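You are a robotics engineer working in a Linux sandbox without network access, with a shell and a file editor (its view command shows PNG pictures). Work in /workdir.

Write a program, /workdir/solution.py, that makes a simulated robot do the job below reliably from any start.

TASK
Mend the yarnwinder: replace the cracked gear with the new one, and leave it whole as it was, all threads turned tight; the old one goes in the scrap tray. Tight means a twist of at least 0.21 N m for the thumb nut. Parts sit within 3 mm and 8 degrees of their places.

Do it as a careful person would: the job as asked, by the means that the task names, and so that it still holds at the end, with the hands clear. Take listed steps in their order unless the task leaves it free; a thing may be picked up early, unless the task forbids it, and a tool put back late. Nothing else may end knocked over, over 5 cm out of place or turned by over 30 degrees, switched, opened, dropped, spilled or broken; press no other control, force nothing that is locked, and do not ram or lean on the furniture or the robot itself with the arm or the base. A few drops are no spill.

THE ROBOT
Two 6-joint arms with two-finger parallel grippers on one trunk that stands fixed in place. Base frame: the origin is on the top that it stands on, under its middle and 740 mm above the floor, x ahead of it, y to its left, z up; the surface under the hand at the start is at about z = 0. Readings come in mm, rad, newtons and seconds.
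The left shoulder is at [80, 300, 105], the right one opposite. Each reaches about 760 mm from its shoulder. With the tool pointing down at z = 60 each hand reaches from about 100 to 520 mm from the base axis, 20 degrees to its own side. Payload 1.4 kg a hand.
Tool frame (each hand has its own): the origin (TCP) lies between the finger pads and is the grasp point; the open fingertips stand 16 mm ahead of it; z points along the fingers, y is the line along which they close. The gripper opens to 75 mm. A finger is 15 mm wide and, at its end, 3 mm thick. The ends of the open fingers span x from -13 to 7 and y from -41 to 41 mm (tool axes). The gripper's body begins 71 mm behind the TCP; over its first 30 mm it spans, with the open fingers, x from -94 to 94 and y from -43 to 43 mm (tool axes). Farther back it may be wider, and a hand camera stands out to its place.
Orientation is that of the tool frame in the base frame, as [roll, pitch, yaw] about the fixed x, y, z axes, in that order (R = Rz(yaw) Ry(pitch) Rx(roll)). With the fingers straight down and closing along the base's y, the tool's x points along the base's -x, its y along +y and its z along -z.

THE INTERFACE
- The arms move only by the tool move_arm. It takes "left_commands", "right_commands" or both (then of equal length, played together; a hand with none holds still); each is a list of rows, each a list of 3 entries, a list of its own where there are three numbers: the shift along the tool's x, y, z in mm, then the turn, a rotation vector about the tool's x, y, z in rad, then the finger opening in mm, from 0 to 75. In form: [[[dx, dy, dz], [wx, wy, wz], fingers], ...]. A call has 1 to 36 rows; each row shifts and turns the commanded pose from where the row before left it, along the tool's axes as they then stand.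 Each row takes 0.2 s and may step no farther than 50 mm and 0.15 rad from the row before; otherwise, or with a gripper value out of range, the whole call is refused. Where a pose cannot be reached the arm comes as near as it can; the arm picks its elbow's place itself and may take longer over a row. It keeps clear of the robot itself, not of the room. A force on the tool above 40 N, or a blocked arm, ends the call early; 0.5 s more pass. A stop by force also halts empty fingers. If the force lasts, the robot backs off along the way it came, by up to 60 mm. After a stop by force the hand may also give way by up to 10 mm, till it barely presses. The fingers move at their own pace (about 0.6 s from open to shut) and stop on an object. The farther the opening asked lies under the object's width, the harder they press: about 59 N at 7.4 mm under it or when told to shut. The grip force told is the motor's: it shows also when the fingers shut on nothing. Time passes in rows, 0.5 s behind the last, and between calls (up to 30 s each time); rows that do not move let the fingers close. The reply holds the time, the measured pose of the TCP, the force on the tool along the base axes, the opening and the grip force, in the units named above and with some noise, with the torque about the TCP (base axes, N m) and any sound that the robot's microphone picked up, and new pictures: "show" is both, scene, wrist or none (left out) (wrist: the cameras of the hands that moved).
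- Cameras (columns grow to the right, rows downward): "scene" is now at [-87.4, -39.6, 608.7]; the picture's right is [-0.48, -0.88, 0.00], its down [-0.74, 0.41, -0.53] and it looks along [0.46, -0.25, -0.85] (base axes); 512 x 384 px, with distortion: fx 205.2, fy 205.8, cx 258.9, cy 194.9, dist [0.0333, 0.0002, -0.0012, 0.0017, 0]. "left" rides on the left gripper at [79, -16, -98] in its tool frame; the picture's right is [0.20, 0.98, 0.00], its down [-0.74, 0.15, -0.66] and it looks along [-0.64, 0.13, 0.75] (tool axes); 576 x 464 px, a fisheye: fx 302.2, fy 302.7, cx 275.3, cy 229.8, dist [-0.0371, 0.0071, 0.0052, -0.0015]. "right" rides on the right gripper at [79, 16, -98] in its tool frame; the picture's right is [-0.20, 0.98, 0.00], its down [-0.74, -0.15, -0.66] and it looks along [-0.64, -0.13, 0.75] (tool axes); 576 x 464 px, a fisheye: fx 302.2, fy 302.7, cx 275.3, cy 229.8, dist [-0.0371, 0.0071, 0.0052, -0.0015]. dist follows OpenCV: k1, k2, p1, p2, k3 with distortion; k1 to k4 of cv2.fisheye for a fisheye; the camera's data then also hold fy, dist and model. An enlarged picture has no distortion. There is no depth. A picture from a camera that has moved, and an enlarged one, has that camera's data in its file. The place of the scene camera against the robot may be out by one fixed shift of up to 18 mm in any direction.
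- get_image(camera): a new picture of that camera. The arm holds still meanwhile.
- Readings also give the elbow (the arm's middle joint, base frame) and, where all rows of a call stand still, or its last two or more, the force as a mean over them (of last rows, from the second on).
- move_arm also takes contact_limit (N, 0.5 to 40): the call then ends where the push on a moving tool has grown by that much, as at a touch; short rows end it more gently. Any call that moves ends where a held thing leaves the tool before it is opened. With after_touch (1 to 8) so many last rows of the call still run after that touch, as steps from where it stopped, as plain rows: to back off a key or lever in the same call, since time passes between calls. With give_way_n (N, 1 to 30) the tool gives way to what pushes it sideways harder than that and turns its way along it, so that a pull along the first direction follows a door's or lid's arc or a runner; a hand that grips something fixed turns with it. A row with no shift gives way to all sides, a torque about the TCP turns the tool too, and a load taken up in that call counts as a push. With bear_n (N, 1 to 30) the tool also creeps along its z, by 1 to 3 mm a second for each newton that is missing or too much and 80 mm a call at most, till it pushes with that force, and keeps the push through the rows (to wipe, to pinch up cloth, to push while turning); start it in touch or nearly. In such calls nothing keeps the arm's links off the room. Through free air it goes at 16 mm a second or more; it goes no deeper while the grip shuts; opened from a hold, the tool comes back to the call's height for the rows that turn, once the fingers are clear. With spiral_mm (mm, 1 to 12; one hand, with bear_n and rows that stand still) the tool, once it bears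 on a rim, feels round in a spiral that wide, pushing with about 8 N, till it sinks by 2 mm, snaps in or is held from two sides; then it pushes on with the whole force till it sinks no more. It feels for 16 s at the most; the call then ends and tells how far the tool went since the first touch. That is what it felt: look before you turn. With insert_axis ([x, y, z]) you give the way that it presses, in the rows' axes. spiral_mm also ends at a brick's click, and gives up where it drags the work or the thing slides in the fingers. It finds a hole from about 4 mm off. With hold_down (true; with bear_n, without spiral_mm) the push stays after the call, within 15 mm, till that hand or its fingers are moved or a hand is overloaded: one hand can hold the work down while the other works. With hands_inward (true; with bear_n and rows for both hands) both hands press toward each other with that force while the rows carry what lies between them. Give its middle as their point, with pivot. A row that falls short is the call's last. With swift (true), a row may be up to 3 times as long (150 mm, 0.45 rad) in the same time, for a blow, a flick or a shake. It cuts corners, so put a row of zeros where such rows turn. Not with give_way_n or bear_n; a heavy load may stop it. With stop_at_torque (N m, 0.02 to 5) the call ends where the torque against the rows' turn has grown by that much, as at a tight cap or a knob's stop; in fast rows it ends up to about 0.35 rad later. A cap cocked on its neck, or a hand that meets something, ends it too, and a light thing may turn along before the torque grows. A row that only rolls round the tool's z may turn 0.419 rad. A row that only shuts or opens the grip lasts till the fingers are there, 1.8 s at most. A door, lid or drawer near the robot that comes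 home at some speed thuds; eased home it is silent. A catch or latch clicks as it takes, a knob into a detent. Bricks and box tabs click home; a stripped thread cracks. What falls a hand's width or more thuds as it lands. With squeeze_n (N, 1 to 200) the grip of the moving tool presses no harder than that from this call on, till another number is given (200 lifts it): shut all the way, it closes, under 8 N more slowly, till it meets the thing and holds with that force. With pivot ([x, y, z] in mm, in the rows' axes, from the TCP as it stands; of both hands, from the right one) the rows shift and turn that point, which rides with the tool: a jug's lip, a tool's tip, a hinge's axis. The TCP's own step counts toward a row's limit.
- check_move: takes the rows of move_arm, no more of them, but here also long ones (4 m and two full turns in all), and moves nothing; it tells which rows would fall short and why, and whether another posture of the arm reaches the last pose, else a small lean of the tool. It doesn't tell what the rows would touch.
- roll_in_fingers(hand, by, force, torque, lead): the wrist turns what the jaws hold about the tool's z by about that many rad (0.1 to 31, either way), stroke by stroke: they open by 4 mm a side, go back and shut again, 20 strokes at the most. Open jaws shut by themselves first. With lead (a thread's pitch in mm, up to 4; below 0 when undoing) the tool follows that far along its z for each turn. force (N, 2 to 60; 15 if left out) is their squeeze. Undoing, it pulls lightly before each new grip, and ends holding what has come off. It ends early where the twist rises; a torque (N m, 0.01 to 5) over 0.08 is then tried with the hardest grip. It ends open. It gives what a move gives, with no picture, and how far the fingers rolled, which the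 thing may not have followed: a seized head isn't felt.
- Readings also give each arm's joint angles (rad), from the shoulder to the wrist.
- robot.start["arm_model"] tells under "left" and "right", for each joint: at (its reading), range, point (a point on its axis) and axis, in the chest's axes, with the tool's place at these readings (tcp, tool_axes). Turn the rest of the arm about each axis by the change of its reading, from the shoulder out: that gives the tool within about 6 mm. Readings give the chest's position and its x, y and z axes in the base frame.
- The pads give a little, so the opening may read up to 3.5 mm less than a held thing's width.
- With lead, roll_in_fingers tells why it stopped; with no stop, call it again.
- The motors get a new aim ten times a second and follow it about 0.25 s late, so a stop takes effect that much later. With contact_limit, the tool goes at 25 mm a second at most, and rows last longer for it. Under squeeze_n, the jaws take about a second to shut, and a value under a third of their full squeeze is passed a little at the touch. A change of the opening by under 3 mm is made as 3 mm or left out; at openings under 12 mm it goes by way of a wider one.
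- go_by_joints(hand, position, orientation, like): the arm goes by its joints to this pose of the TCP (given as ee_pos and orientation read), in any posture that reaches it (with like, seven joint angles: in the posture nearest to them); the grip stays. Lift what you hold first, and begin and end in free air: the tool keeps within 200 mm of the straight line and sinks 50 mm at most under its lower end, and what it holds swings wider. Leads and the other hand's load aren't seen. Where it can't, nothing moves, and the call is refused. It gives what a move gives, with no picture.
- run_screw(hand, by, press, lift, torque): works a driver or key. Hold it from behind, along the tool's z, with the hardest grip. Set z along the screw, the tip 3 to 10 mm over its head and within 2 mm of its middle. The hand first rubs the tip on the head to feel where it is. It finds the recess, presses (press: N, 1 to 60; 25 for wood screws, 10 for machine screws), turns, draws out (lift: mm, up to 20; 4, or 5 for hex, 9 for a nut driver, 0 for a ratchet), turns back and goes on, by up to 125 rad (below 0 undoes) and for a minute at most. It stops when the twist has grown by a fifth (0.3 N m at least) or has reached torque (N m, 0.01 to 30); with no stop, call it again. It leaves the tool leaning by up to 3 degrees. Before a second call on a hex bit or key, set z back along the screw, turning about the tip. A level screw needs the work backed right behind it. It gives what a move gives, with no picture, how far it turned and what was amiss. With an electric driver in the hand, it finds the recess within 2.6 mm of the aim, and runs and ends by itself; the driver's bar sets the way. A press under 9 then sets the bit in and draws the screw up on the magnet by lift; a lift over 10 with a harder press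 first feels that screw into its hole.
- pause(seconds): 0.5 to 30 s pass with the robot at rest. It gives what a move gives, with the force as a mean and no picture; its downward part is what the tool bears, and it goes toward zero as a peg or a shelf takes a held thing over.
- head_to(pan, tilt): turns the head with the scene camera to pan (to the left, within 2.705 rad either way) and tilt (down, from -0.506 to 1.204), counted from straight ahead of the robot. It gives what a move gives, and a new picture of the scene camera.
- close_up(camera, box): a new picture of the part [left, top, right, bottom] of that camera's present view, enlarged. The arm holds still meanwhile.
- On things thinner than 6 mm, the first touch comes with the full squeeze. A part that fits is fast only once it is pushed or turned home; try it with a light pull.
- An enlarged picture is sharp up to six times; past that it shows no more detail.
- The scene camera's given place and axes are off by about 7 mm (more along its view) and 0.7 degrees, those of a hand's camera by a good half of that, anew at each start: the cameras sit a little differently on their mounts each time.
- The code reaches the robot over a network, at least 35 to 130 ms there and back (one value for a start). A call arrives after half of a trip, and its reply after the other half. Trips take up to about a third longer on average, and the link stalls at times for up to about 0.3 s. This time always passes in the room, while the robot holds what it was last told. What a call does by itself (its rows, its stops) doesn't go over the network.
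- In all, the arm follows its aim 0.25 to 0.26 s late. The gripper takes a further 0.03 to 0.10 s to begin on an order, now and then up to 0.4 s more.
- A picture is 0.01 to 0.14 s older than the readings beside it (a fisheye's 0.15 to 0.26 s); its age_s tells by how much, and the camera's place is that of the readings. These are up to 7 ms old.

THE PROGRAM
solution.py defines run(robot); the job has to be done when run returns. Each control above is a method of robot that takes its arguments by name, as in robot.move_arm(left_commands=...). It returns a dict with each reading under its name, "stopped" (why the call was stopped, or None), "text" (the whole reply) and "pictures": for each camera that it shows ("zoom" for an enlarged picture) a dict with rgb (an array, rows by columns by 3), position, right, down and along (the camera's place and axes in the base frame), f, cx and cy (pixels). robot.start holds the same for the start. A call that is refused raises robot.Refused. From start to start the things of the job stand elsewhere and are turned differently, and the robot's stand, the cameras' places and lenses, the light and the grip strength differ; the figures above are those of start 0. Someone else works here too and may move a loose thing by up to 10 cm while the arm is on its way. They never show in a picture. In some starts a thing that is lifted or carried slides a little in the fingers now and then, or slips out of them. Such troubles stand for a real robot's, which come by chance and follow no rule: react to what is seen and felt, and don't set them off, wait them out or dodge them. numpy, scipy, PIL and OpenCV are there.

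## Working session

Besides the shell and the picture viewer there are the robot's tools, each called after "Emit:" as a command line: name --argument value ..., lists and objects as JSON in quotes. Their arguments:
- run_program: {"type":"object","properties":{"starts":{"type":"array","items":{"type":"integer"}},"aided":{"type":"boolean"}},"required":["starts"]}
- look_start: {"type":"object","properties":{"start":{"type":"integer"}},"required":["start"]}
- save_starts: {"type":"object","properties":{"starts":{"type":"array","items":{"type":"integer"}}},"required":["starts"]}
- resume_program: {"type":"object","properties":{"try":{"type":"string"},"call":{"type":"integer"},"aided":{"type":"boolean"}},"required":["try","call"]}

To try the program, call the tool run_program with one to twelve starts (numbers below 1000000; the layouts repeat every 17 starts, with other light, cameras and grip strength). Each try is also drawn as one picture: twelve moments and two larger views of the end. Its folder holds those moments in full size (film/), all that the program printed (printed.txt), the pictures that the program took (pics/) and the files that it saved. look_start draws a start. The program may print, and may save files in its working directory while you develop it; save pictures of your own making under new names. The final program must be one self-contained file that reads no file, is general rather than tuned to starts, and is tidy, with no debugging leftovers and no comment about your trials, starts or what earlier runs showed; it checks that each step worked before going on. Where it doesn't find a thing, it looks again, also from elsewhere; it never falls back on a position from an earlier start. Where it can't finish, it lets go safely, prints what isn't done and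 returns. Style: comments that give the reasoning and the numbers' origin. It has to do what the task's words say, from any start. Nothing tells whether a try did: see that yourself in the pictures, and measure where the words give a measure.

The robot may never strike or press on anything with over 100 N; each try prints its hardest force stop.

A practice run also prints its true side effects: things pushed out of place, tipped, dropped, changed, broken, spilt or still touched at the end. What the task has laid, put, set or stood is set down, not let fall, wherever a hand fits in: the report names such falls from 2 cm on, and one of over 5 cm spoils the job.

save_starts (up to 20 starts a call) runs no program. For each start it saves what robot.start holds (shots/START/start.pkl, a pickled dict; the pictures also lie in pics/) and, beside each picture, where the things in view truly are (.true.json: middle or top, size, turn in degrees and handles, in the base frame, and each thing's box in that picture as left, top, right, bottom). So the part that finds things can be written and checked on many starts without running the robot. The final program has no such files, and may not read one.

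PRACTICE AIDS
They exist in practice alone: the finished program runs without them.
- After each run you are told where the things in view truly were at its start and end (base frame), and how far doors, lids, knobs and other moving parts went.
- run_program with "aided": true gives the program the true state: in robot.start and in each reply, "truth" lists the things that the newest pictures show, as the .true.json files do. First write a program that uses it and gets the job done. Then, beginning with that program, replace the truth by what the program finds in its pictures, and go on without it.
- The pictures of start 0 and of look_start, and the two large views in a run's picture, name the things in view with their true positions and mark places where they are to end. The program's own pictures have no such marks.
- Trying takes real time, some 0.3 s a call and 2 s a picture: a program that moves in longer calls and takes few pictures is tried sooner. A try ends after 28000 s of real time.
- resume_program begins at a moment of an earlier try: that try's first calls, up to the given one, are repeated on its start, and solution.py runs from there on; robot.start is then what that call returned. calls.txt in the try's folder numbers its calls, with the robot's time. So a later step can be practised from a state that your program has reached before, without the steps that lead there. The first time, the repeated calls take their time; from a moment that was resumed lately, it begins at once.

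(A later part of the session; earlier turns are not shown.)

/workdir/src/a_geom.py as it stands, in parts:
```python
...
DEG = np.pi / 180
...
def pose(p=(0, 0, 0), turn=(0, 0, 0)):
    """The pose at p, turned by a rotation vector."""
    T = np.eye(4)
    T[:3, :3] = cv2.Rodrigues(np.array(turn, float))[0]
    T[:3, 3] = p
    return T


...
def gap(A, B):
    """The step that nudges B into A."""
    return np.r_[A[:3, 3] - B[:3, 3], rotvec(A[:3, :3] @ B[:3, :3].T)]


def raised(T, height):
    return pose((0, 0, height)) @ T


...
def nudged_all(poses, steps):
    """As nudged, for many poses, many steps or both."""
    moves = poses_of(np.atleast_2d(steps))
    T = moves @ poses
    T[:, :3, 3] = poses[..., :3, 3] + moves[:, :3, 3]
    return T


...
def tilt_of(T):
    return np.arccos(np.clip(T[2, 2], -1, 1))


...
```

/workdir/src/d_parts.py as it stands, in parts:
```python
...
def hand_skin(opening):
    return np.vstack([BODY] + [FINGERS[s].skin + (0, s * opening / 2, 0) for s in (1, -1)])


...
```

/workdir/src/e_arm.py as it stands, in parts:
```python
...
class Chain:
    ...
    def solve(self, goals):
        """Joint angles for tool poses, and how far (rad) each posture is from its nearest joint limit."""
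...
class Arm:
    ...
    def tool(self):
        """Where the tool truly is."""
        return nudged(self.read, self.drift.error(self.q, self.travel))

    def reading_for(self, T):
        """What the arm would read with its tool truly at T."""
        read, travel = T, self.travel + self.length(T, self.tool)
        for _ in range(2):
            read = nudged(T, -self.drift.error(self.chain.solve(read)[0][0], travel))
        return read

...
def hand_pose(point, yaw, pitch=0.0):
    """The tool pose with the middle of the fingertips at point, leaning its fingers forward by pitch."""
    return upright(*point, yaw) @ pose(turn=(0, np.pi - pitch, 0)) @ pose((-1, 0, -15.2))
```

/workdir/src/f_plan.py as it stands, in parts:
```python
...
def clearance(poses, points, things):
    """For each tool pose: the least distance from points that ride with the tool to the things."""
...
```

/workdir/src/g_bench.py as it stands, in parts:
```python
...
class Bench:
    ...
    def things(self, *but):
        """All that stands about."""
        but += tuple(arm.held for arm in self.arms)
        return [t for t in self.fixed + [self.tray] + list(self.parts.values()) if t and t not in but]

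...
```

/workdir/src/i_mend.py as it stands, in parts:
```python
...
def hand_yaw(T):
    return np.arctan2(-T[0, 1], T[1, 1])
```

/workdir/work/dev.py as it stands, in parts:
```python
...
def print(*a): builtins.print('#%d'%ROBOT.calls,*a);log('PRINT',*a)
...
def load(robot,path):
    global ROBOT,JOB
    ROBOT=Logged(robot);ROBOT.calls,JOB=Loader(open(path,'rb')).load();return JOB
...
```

```bash
cd /workdir; sed -n '/===== 10/,$p' runs/018_start12/log.txt | grep -v 'spot.*False' | grep -v move_arm | cut -c1-150 | head -50
```

```text
===== 10 put on the bridge bar
   travel     #370 t637 r [ 222.5 -242.7   56.9] yaw 90 lean 0 r-c [-1.1 -0.7 -0.1 -0.   0.2  0.1] F [1. 0. 1.] Mz -0.03 w 74.8
      fit169 BASE q0.93 len116 [ 0.3 -0.1 -0.3 -0.3  0.1  0.1]
      fit170 BAR q0.81 len69 [ 0.6  0.6 -0.1 -0.   0.   0.7]
      #371 bridge bar at [ 226.  -241.4   -0.1] est-true [ 1.3 -2.1 -0.6] yaw 0.9/0 tilt 0.0/0
      fit171 BASE q0.97 len124 [ 0.5  0.8  0.6  0.2 -0.1  0.1]
      fit172 BAR q0.90 len240 [-1.2 -9.8  1.7 -0.8 -0.1 -0.6]
      #374 bridge bar at [ 224.9 -251.2    1.6] est-true [  0.3 -11.8   1.1] yaw 0.3/0 tilt 0.9/0
   reach_for  #375 t642 r [ 224.9 -249.1   18.5] yaw 90 lean 1 r-c [ 0.   0.3 -0.1 -0.   0.   0.1] F [-1.  1.  2.] Mz -0.04 w 56.9
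   close_on   #376 t644 r [ 224.8 -248.9   18.5] yaw 91 lean 1 r-c [-0.1  0.5 -0.1 -0.   0.   0.3] F [1. 2. 1.] Mz -0.06 w 41.8
      fit173 BASE q0.93 len178 [ 0.2  0.4 -0.2 -0.1  0.1 -0. ]
      fit174 BAR q0.88 len190 [ 0.5 -0.1  0.9 -0.2  0.  -0. ]
      #379 bridge bar at [ 227.1 -250.5   40.7] est-true [ -0.5 -12.1   1.2] yaw 0.3/0 tilt 0.5/0
   lift       #379 t647 r [ 227.  -247.7   58.5] yaw 91 lean 1 r-c [ 2.2  1.8 -2.4  0.3 -0.2  0.2] F [-2. -1. -2.] Mz 0.01 w 41.8
   travel     #380 t650 r [ 330.1 -239.   123.6] yaw 90 lean 0 r-c [-0.1  0.8  0.7 -0.1 -0.1 -0. ] F [-1.  1.  1.] Mz -0.03 w 41.8
      fit175 BASE q0.99 len163 [ 0.3 -1.5 -0.5 -0.2 -0.  -0.2]
      fit176 BAR q0.84 len183 [ 0.1  0.   0.3 -0.  -0.6  0. ]
      #382 bridge bar at [ 285.4 -242.5   89.5] est-true [-43.3 -10.9 -18.1] yaw -0.2/0 tilt 9.9/1
      fit177 BASE q0.06 len18 [ 1.5 -0.1 -2.4 -0.1  0.  -0.1]
      fit178 BAR q0.64 len140 [-0.2 -0.   0.1 -0.1 -0.4  0.1]
      #388 bridge bar at [ 319.2 -243.8   99.1] est-true [-33.1  -8.3 -18.4] yaw -1.3/-1 tilt 4.1/4
   aim        #392 t661 r [ 325.1 -240.6  113.4] yaw 89 lean 2 r-c [-41.8   0.2 -10.6   2.6   9.8  -5. ] F [-2.  3.  1.] Mz -0.68 w 41.8
   touch      #393 t664 r [ 329.1 -243.8   91.1] yaw 89 lean 2 r-c [0. 0. 0. 0. 0. 0.] F [-0. -0. -3.] Mz -0.04 w 42.2
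         above seat 17.0 est-true [-29.7  -7.2 -13.6] yaw -1.0/-5 tilt 1.4/21
   bear       #394 t668 r [ 333.  -244.7   77.1] yaw 89 lean 2 r-c [0. 0. 0. 0. 0. 0.] F [-2.  0.  7.] Mz -0.15 w 41.8
         above seat 2.9 est-true [-26.5  -7.1 -12.6] yaw -1.8/-5 tilt 1.3/23
   bear       #395 t670 r [ 333.  -244.5   77.3] yaw 89 lean 2 r-c [0. 0. 0. 0. 0. 0.] F [-2.  0.  5.] Mz -0.13 w 41.8
         above seat 3.1 est-true [-26.5  -6.9 -12.4] yaw -1.8/-5 tilt 1.3/23
      fit179 BASE q0.05 len17 [ 0.3  0.2 -0.3  0.1 -0.  -0.1]
      fit180 BAR q0.16 len44 [-0.  -0.1  2.3 -0.1 -0.1 -0.5]
      #399 bridge bar NOT at [ 333.2 -247.6   59.1] est-true [-69.5   4.1  28.6] yaw -1.8/-25 tilt 1.3/92
PRINT Trying again, as the bridge bar does not sit on its seat.
   travel     #402 t682 r [ 238.  -253.7  179.6] yaw 13 lean 20 r-c [ 0.5  0.9  0.2  0.3 -0.1  0.5] F [2. 0. 2.] Mz 0.09 w 74.8
      fit181 BASE q0.92 len461 [-0.3  0.2  0.9  0.1  0.  -0.3]
      fit182 BAR q0.15 len90 [ 0.6 -0.4 17.   3.3 -2.1 -1.2]
      #404 bridge bar NOT at [ 330.7 -243.6   56. ] est-true [-72.    8.   25.5] yaw -1.8/-25 tilt 0.0/92
      fit183 BASE q0.91 len470 [ 0.1 -0.   0.1  0.   0.   0. ]
      fit184 BAR q0.49 len258 [  1.5  -0.4  19.6   1.2   5.5 -14.2]
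      #406 bridge bar NOT at [ 330.7 -243.6   66. ] est-true [-72.    8.   35.5] yaw -1.8/-25 tilt 0.0/92
      fit185 BASE q0.92 len528 [ 0.2  0.2  0.1 -0.   0.1 -0. ]
      fit186 BAR q0.51 len253 [  0.5  -0.7   5.4  -1.    6.7 -17.8]
      #408 bridge bar NOT at [ 330.7 -243.6   81. ] est-true [-72.    8.   50.5] yaw -1.8/-25 tilt 0.0/92
      fit187 BASE q0.79 len286 [ 0.5  0.1  0.3 -0.   0.1  0. ]
      fit188 BAR q0.27 len45 [-10.3  12.7   8.5  -1.9  -5.2  16.6]
      fit189 BAR q0.41 len39 [ 16.8 -10.6   6.8   1.9   6.   12.2]
      fit190 BASE q0.00 len0 [0. 0. 0. 0. 0. 0.]
      fit191 BAR q0.44 len271 [  5.1 -17.7   4.8   1.3   0.2   0. ]
      fit192 BAR q0.44 len272 [-3.3 12.1 10.4 -1.3  0.1  0.1]
   travel     #416 t725 r [ 197.8 -466.3  154.8] yaw -49 lean 9 r-c [-1.1  0.4 -0.1  0.2  0.2  0.3] F [-2.  3. -3.] Mz 0.04 w 74.8
      fit193 BASE q0.71 len111 [ 2.1  0.3 -0.4 -0.  -0.   0.4]
```

```bash
cd /workdir; ls runs/018_start8/pics | grep png | awk -F_ '$1>=355 && $1<=385' | tr '\n' ' '; echo; grep -E '^(33[4-9]|34[0-9]|35[0-4]) ' runs/018_start8/calls.txt | cut -c1-100; python3 work/fv.py 018_start8:161w 018_start8:161 018_start8:163w 018_start12:177w 018_start12:178w 018_start12:178
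```

```text
356_right.png 357_zoom.png 366_right.png 367_zoom.png 368_scene.png 370_right.png 372_right.png 373_zoom.png 378_right.png 379_zoom.png 381_right.png 382_zoom.png 
334 609.0 s move_arm
335 609.1 s get_image
336 611.2 s move_arm
337 611.3 s get_image
338 611.4 s close_up
339 613.5 s move_arm
340 614.5 s move_arm
341 616.4 s move_arm
342 619.5 s move_arm
343 619.6 s get_image
344 619.7 s close_up
345 623.5 s move_arm
346 623.6 s get_image
347 623.8 s close_up
348 625.4 s move_arm
349 626.5 s move_arm
350 627.5 s move_arm
351 627.6 s get_image
352 627.8 s close_up
353 629.0 s move_arm
354 631.1 s move_arm
```

View /workdir/work/a.png

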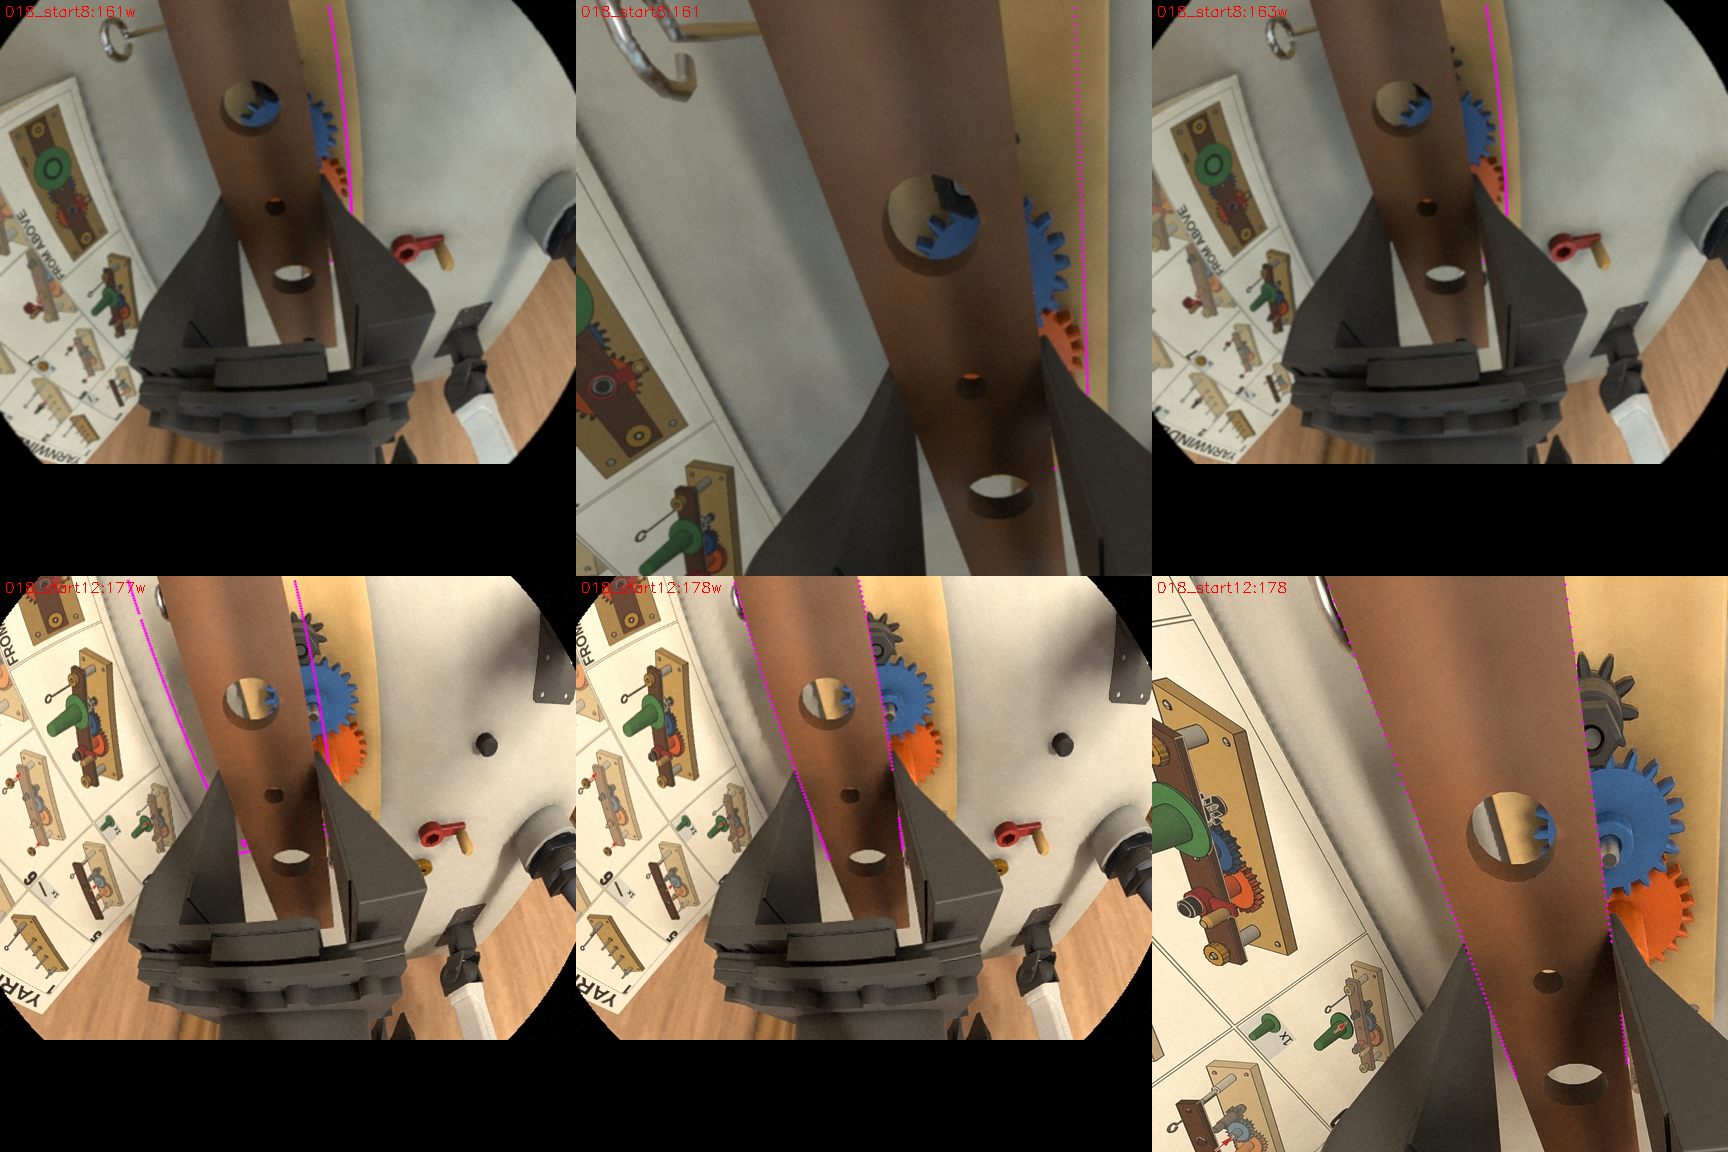

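```bash
cd /workdir; sed -n '/===== 3/,$p' runs/018_start5/log.txt | grep -v 'spot.*False' | grep -v move_arm | cut -c1-150 | head -24; echo; grep -B4 'PRINT moved' runs/018_start12/log.txt | cut -c1-150; grep -h checkpoint runs/018_start8/log.txt | tr '\n' ' '; grep -h strokes runs/018*/log.txt | tr '\n' ' '
```

```text
===== 3 take off the left nut
   strokes left -138 72
PRINT Trying again, as there is no clear way for the right hand.
   strokes left -138 72
PRINT Trying again, as there is no clear way for the right hand.
   strokes left -138 72
PRINT Trying again, as there is no clear way for the right hand.
   strokes left -138 72
PRINT Trying again, as there is no clear way for the right hand.
   strokes left -138 72
PRINT Trying again, as there is no clear way for the right hand.
Traceback (most recent call last):
  File "solution.py", line 1968, in run
    try: f(robot)
         ~^^^^^^^
  File "solution.py", line 1977, in run
    do_steps(job)
    ~~~~~~~~^^^^^
  File "solution.py", line 1973, in do_steps
    log('=====',k,text);job.persist(step,part);save(job,'%02d'%(k+1))
                        ~~~~~~~~~~~^^^^^^^^^^^
  File "solution.py", line 1877, in persist
    raise Trouble("the %s could not be dealt with in five tries" % part.name)
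<run_path>.Trouble: the left nut could not be dealt with in five tries

      #58 spot new gear by scene: False [293.  -15.8   0. ] est-true [-0.2  0.6  0. ] yaw -4.7/100 tilt 0.0/0
      fit29 BASE+BAR q0.99 len99 [-0.1 -0.1  0.7  0.2 -0.1  0.4]
      fit30 TRAY q0.66 len150 [ 13.3   2.8  -1.8  -0.7  -3.4 -12.1]
      #60 spot scrap tray by right: True [ 344.1 -620.9    0. ]
PRINT moved
--
      #89 spot new gear by scene: False [293.  -15.8   0. ] est-true [-0.2  0.6  0. ] yaw -4.7/100 tilt 0.0/0
      fit44 BASE+BAR q0.93 len156 [ 1.4 -1.9  0.1  0.   0.  -0.2]
      fit45 TRAY q0.96 len281 [ 16.2 -21.1  -3.   -0.2   0.1  -1.2]
      #91 spot scrap tray by right: True [ 378.2 -623.1    0. ]
PRINT moved
== checkpoint 00 call 45 t 62.9 == checkpoint 01 call 66 t 97.9 == checkpoint 02 call 89 t 126.9 == checkpoint 03 call 110 t 157.9 == checkpoint 04 call 157 t 291.2 == checkpoint 05 call 206 t 428.9 == checkpoint 06 call 228 t 462.7 == checkpoint 07 call 252 t 494.5 == checkpoint 08 call 271 t 528.0 == checkpoint 09 call 302 t 568.2 == checkpoint 10 call 332 t 604.1    strokes right -51 159    strokes right -93 117    strokes right -71 139    strokes right -119 91    strokes left -138 72    strokes left -138 72    strokes left -138 72    strokes left -138 72    strokes left -138 72    strokes right -41 144    strokes right -94 116 
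```

```bash
cd /workdir; sed -n '1,/===== 0/p' runs/018_start12/log.txt | grep -v move_arm | cut -c1-150; cat work/t4.py | head -40
```

```text
      fit1 BASE+CONE+CAP+CRANK+NUT+NUT+BAR q0.88 len1476 [ 3.7 -2.  -6.7  0.2  0.3 -0.1]
winder error [ 10.67 -13.57   0.     0.     0.    -0.14]
   travel     #4 t6 l [199.1 466.3 154.9] yaw 51 lean 9 r-c [-0.5 -0.4 -0.1 -0.   0.3  0.2] F [3. 2. 2.] Mz 0.04 w 75.0
   travel     #5 t10 r [ 202.6 -468.9  156. ] yaw -49 lean 11 r-c [ 0.9 -0.7  0.3 -0.1 -0.3  0.3] F [ 1. -0.  2.] Mz 0.06 w 75.0
      fit2 finger+finger q0.95 len328 [-0.2  3.4  2.2  0.2  0.3 -0.1]
   travel     #9 t18 l [ 274.  -146.2  149.2] yaw -63 lean 31 r-c [ 0.1 -1.   1.1 -0.2 -0.3  0.1] F [-3.  5. -2.] Mz 0.06 w 75.0
      fit3 BASE+CONE+CAP+NUT+NUT+BAR q0.82 len456 [-14.6  10.5   5.8  -2.7   1.9   0.2]
      fit4 finger+finger q0.94 len330 [ 0.6 -1.7  3.9  0.1  0.3 -0.1]
   travel     #13 t25 l [203.4 466.8 158.5] yaw 49 lean 10 r-c [ 1.2 -0.2  1.4 -0.  -0.  -0.2] F [-1. -3. -2.] Mz 0.0 w 75.0
   travel     #14 t28 r [ 259.3 -248.2  177.1] yaw 12 lean 10 r-c [ 0.2  1.2 -0.   0.2  0.2  0.1] F [-2. -1. -3.] Mz 0.05 w 75.0
      fit5 BASE+CONE+CAP+NUT+NUT+BAR q0.82 len589 [-10.5  10.3  -2.8  -1.    4.5  -1.9]
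      #16 spot new gear by scene: False [ 330.8 -191.6   20. ] est-true [  38. -175.   20.] yaw 0.0/100 tilt 0.0/0
      fit6 BASE+BAR q0.89 len377 [-1.  -0.  -0.2  0.  -0.3  0. ]
      fit7 NEW_GEAR q0.98 len287 [ 1.   5.2  0.  -0.   0.3 -4.8]
      #18 spot new gear by right: True [293.  -15.8   0. ] est-true [-0.2  0.6  0. ] yaw -4.7/100 tilt 0.0/0
      #19 spot scrap tray by scene: False [ 330.7 -243.6    0. ] est-true [-40. 370.   0.] yaw 0.0/0 tilt 0.0/0
      fit8 BASE+BAR q0.89 len375 [-0.8 -0.2 -0.2  0.  -0.2 -0. ]
      fit9 TRAY q0.67 len188 [-39.5  -1.7  -4.8   4.1   2.8  11.9]
      #21 spot scrap tray by right: True [ 367.4 -612.6    0. ] est-true [-2.3  1.1  0. ] yaw 87.1/0 tilt 0.0/0
== checkpoint 00 call 21 t 28.5
===== 0 take off the yarn cone
import sys,time,pickle,json,glob
exec(open('/workdir/solution.py').read())
class R: Refused=Exception
for n in map(int,sys.argv[1:]):
    r=R();r.start=pickle.load(open(f'shots/{n}/start.pkl','rb'));t=json.load(open(glob.glob(f'shots/{n}/pics/*scene.true.json')[0]));r.start['truth']=t if isinstance(t,list) else t['things']
    job=begin(r);aided_survey(job);t=time.time();out=[]
    bar=job.parts['bridge bar'];bar.spot=job.plan_aside(bar)[2][0]
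    for name in list(job.parts)[:7]:
        p=job.parts[name]
        try:
            if 'nut' in name: a,s,e=job.plan_strokes(p);out.append('[%s %d]'%(a.side[0],(e-s)/DEG))
            arm,g,pl=job.plan_aside(p);p.pose=pl[0];p.seated=False
            out.append('%s %s%.0f (%d,%d)'%(name.split()[-1],arm.side[0],np.arccos(-g[2,2])/DEG,*pl[0][:2,3]))
        except Trouble as e: out.append(str(e));p.seated=False;p.pose=upright(999,999)
    p=job.parts['cracked gear'];out.append('old %.0f'%job.best_grasp(job.arms[0],p,p.turned_about(job.base.pose@upright(40,-370,4),0),job.things(p))[0]);p.pose=upright(999,999);p.seated=False
    p=job.parts['new gear'];out.append('new %s'%[round(job.best_grasp(a,p,p.turned_about(p.seat,p.period),job.things(p))[0]) for a in job.arms])
    say(n,job.base.pose[:2,3],' '.join(out),'%.0fs'%(time.time()-t))
```

```bash
cd /workdir; python3 work/fv.py 018_start12:9w 018_start12:9 018_start12:30 018_start0:145w 018_start0:145 018_start0:137; cat shots/12/pics/*scene.true.json | python3 -c "
import json,sys
t=json.load(sys.stdin);t=t if isinstance(t,list) else t['things']
for x in t:
    if 'scrap' in x['name']: print(x)"
```

```text
{'name': 'scrap', 'top': [360.0, -600.0, 4.0], 'size': [144.0, 124.0], 'yaw': -90.0}
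{'name': 'scrap tray', 'centre': [360.0, -600.0, 14.0], 'size': [150.0, 130.0, 28.0], 'yaw': -90.0, 'tilt': 0, 'foot_top_z': [0.0, 28.0], 'box': [378, 159, 404, 184]}
```

View /workdir/work/a.png

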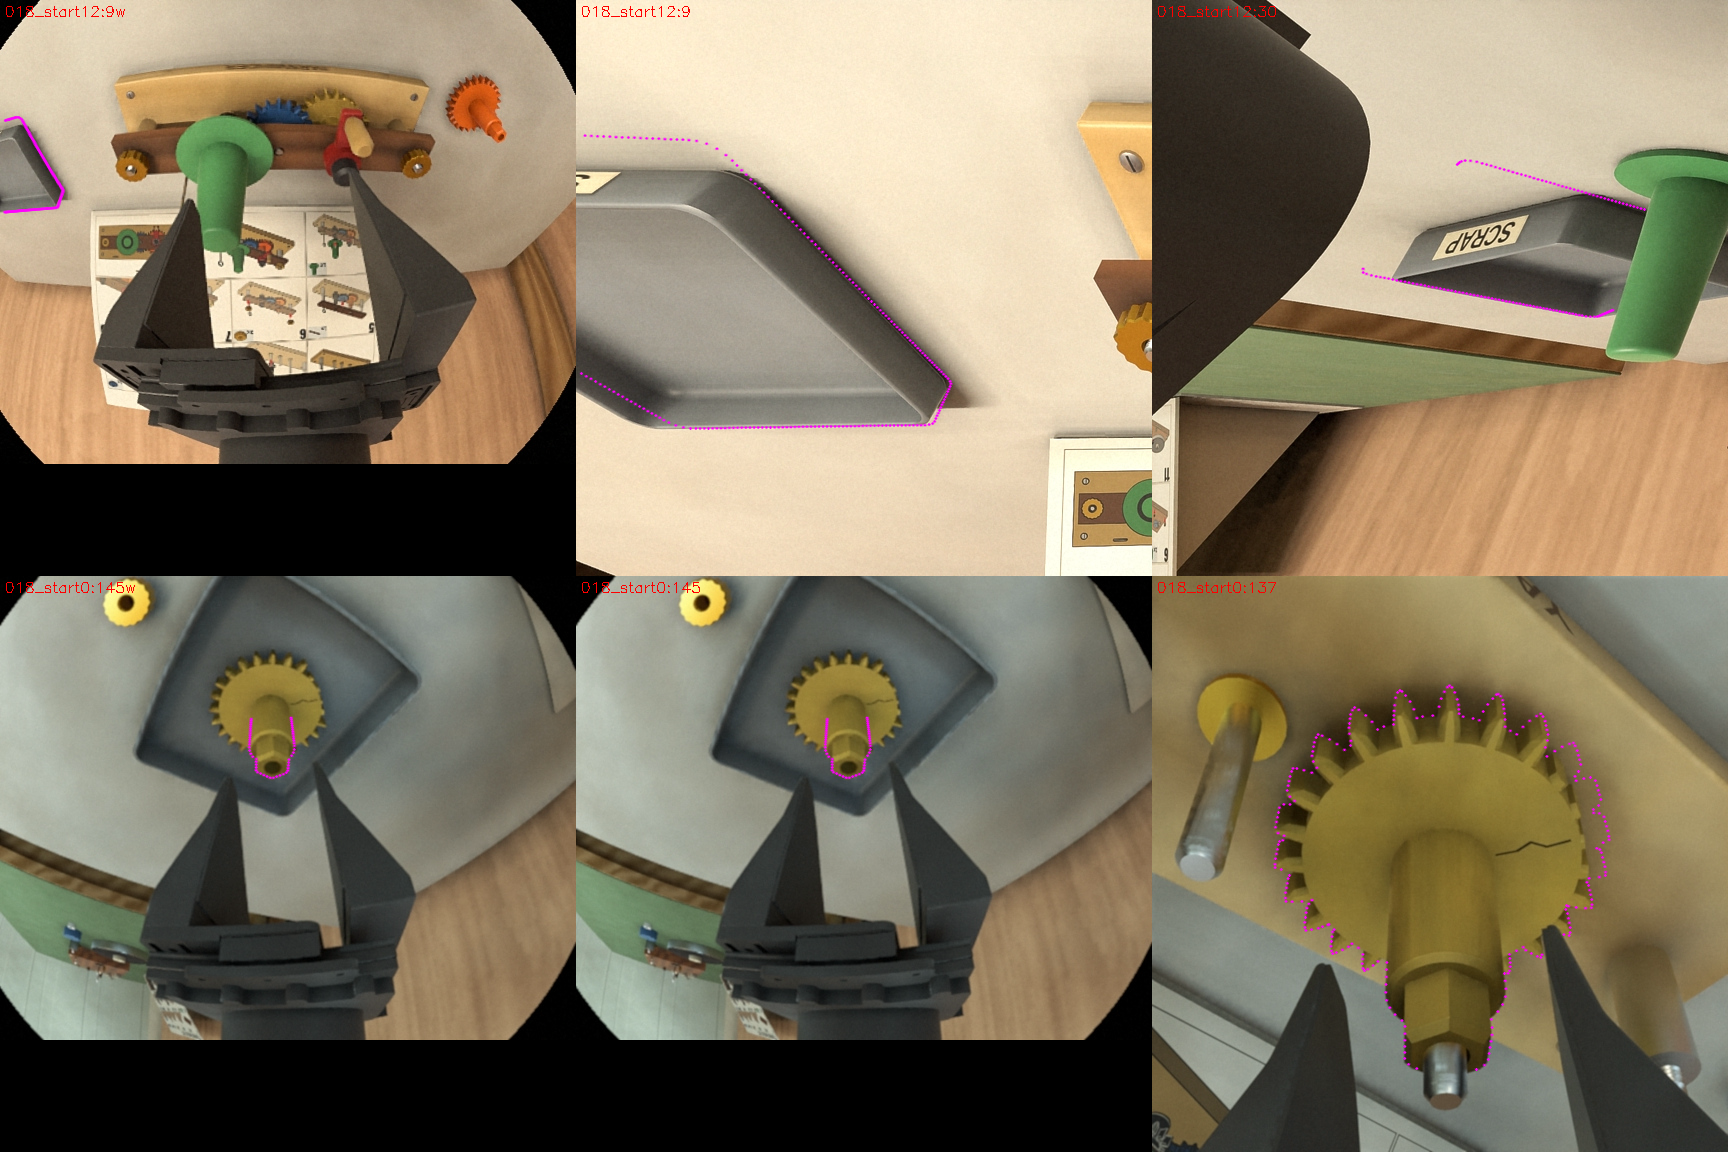

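```bash
cd /workdir; cat > work/off.py <<'EOF'
"""offline helper: exec current src + dev harness, load checkpoints"""
import sys,glob,time,os
os.chdir('/workdir')
for _f in sorted(glob.glob('/workdir/src/[a-w]_*.py'))+['/workdir/work/dev.py']: exec(compile(open(_f).read(),_f,'exec'))
say=builtins.print
class R: Refused=Exception;start={}
def ck(run,k): return load(R(),f'/workdir/runs/{run}/ck_{k}.pkl')
EOF
cat > work/t5.py <<'EOF'
exec(open('/workdir/work/off.py').read())
job=ck('018_start5','03');arm=job.arms[0]
say(arm.tool[:3,3],hand_yaw(arm.tool)/DEG,tilt_of(arm.tool)/DEG,arm.q,arm.chain.range.T,arm.chain.point)
out = 50 * DEG * np.sign(arm.chain.point[0][1])
point = arm.chain.point[0] * (1, 1, 0) + (220 * np.cos(out), 220 * np.sin(out), 140)
goal=hand_pose(point,out,10*DEG);pts=hand_skin(75)
ends=np.array([arm.tool,goal]);say(clearance(ends,pts,job.things()),arm.chain.solve([arm.read,arm.reading_for(goal)]))
for h in (1,10,25,50,90): T=raised(arm.read,h);say(h,arm.chain.solve(T)[1],clearance(raised(arm.tool,h)[None],pts,job.things()))
for t in job.things(): say(t.name,t.pose[:3,3],clearance(ends,pts,[t]))
sh=np.linspace(0,1,20);P=nudged_all(raised(arm.tool,90),np.outer(sh,gap(goal,raised(arm.tool,90))));say(clearance(P,pts,job.things()),arm.chain.solve(P)[1])
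EOF
python3 work/t5.py
```

```text
[151.38 124.82  55.43] -0.5394196873160557 161.73985262701248 [1.39 0.64 1.22 1.18 1.85 1.42] [[-2.58 -1.54  0.03 -1.54  0.03 -2.06]
 [ 3.02  2.06  3.05  1.54  3.11  2.06]] [[  60.1 -299.9   64.2]
 [  80.1 -299.8  105.1]
 [ 190.8 -299.4  344.8]
 [ 441.6 -298.6  371.4]
 [ 481.6 -298.5  297.7]
 [ 442.4 -298.3  262.1]]
[28.32 30.  ] (array([[ 1.39,  0.64,  1.22,  1.17,  1.85,  1.42],
       [-0.87, -0.23,  1.88,  1.28,  1.54,  0.03]]), array([0.36, 0.26]))
1 [0.36] [29.16]
10 [0.32] [29.32]
25 [0.26] [29.32]
50 [0.15] [29.32]
90 [-0.06] [29.32]
stand [0. 0. 0.] [29.32 30.  ]
winder [318.39   7.19   0.  ] [30. 30.]
cone pinion [318.31 -38.21  20.  ] [30. 30.]
leaflet [473.38 -30.93   0.  ] [30. 30.]
scrap tray [ 361.24 -364.88    0.  ] [30. 30.]
yarn cone [ 308.08 -215.49    0.  ] [30. 30.]
axle cap [150.43  61.26   0.  ] [28.32 30.  ]
crank [155.56 121.19   0.  ] [30. 30.]
left nut [318.62 132.19  66.8 ] [30. 30.]
right nut [ 318.17 -117.81   66.8 ] [30. 30.]
bridge bar [318.39   7.19  56.  ] [30. 30.]
double gear [318.39   7.19  20.  ] [30. 30.]
cracked gear [318.49  59.19  20.  ] [30. 30.]
new gear [410.01 244.33   0.  ] [30. 30.]
[ 29.32   4.7  -20.1  -44.   -42.77 -34.57 -22.71 -10.62   8.48  30.    30.    30.    25.32  27.58  30.    30.    30.    30.    30.    30.  ] [-0.04  0.05  0.1   0.14  0.16  0.17  0.16  0.15  0.14  0.12  0.1   0.09  0.09  0.1   0.12  0.14  0.17  0.2   0.22  0.24]
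```

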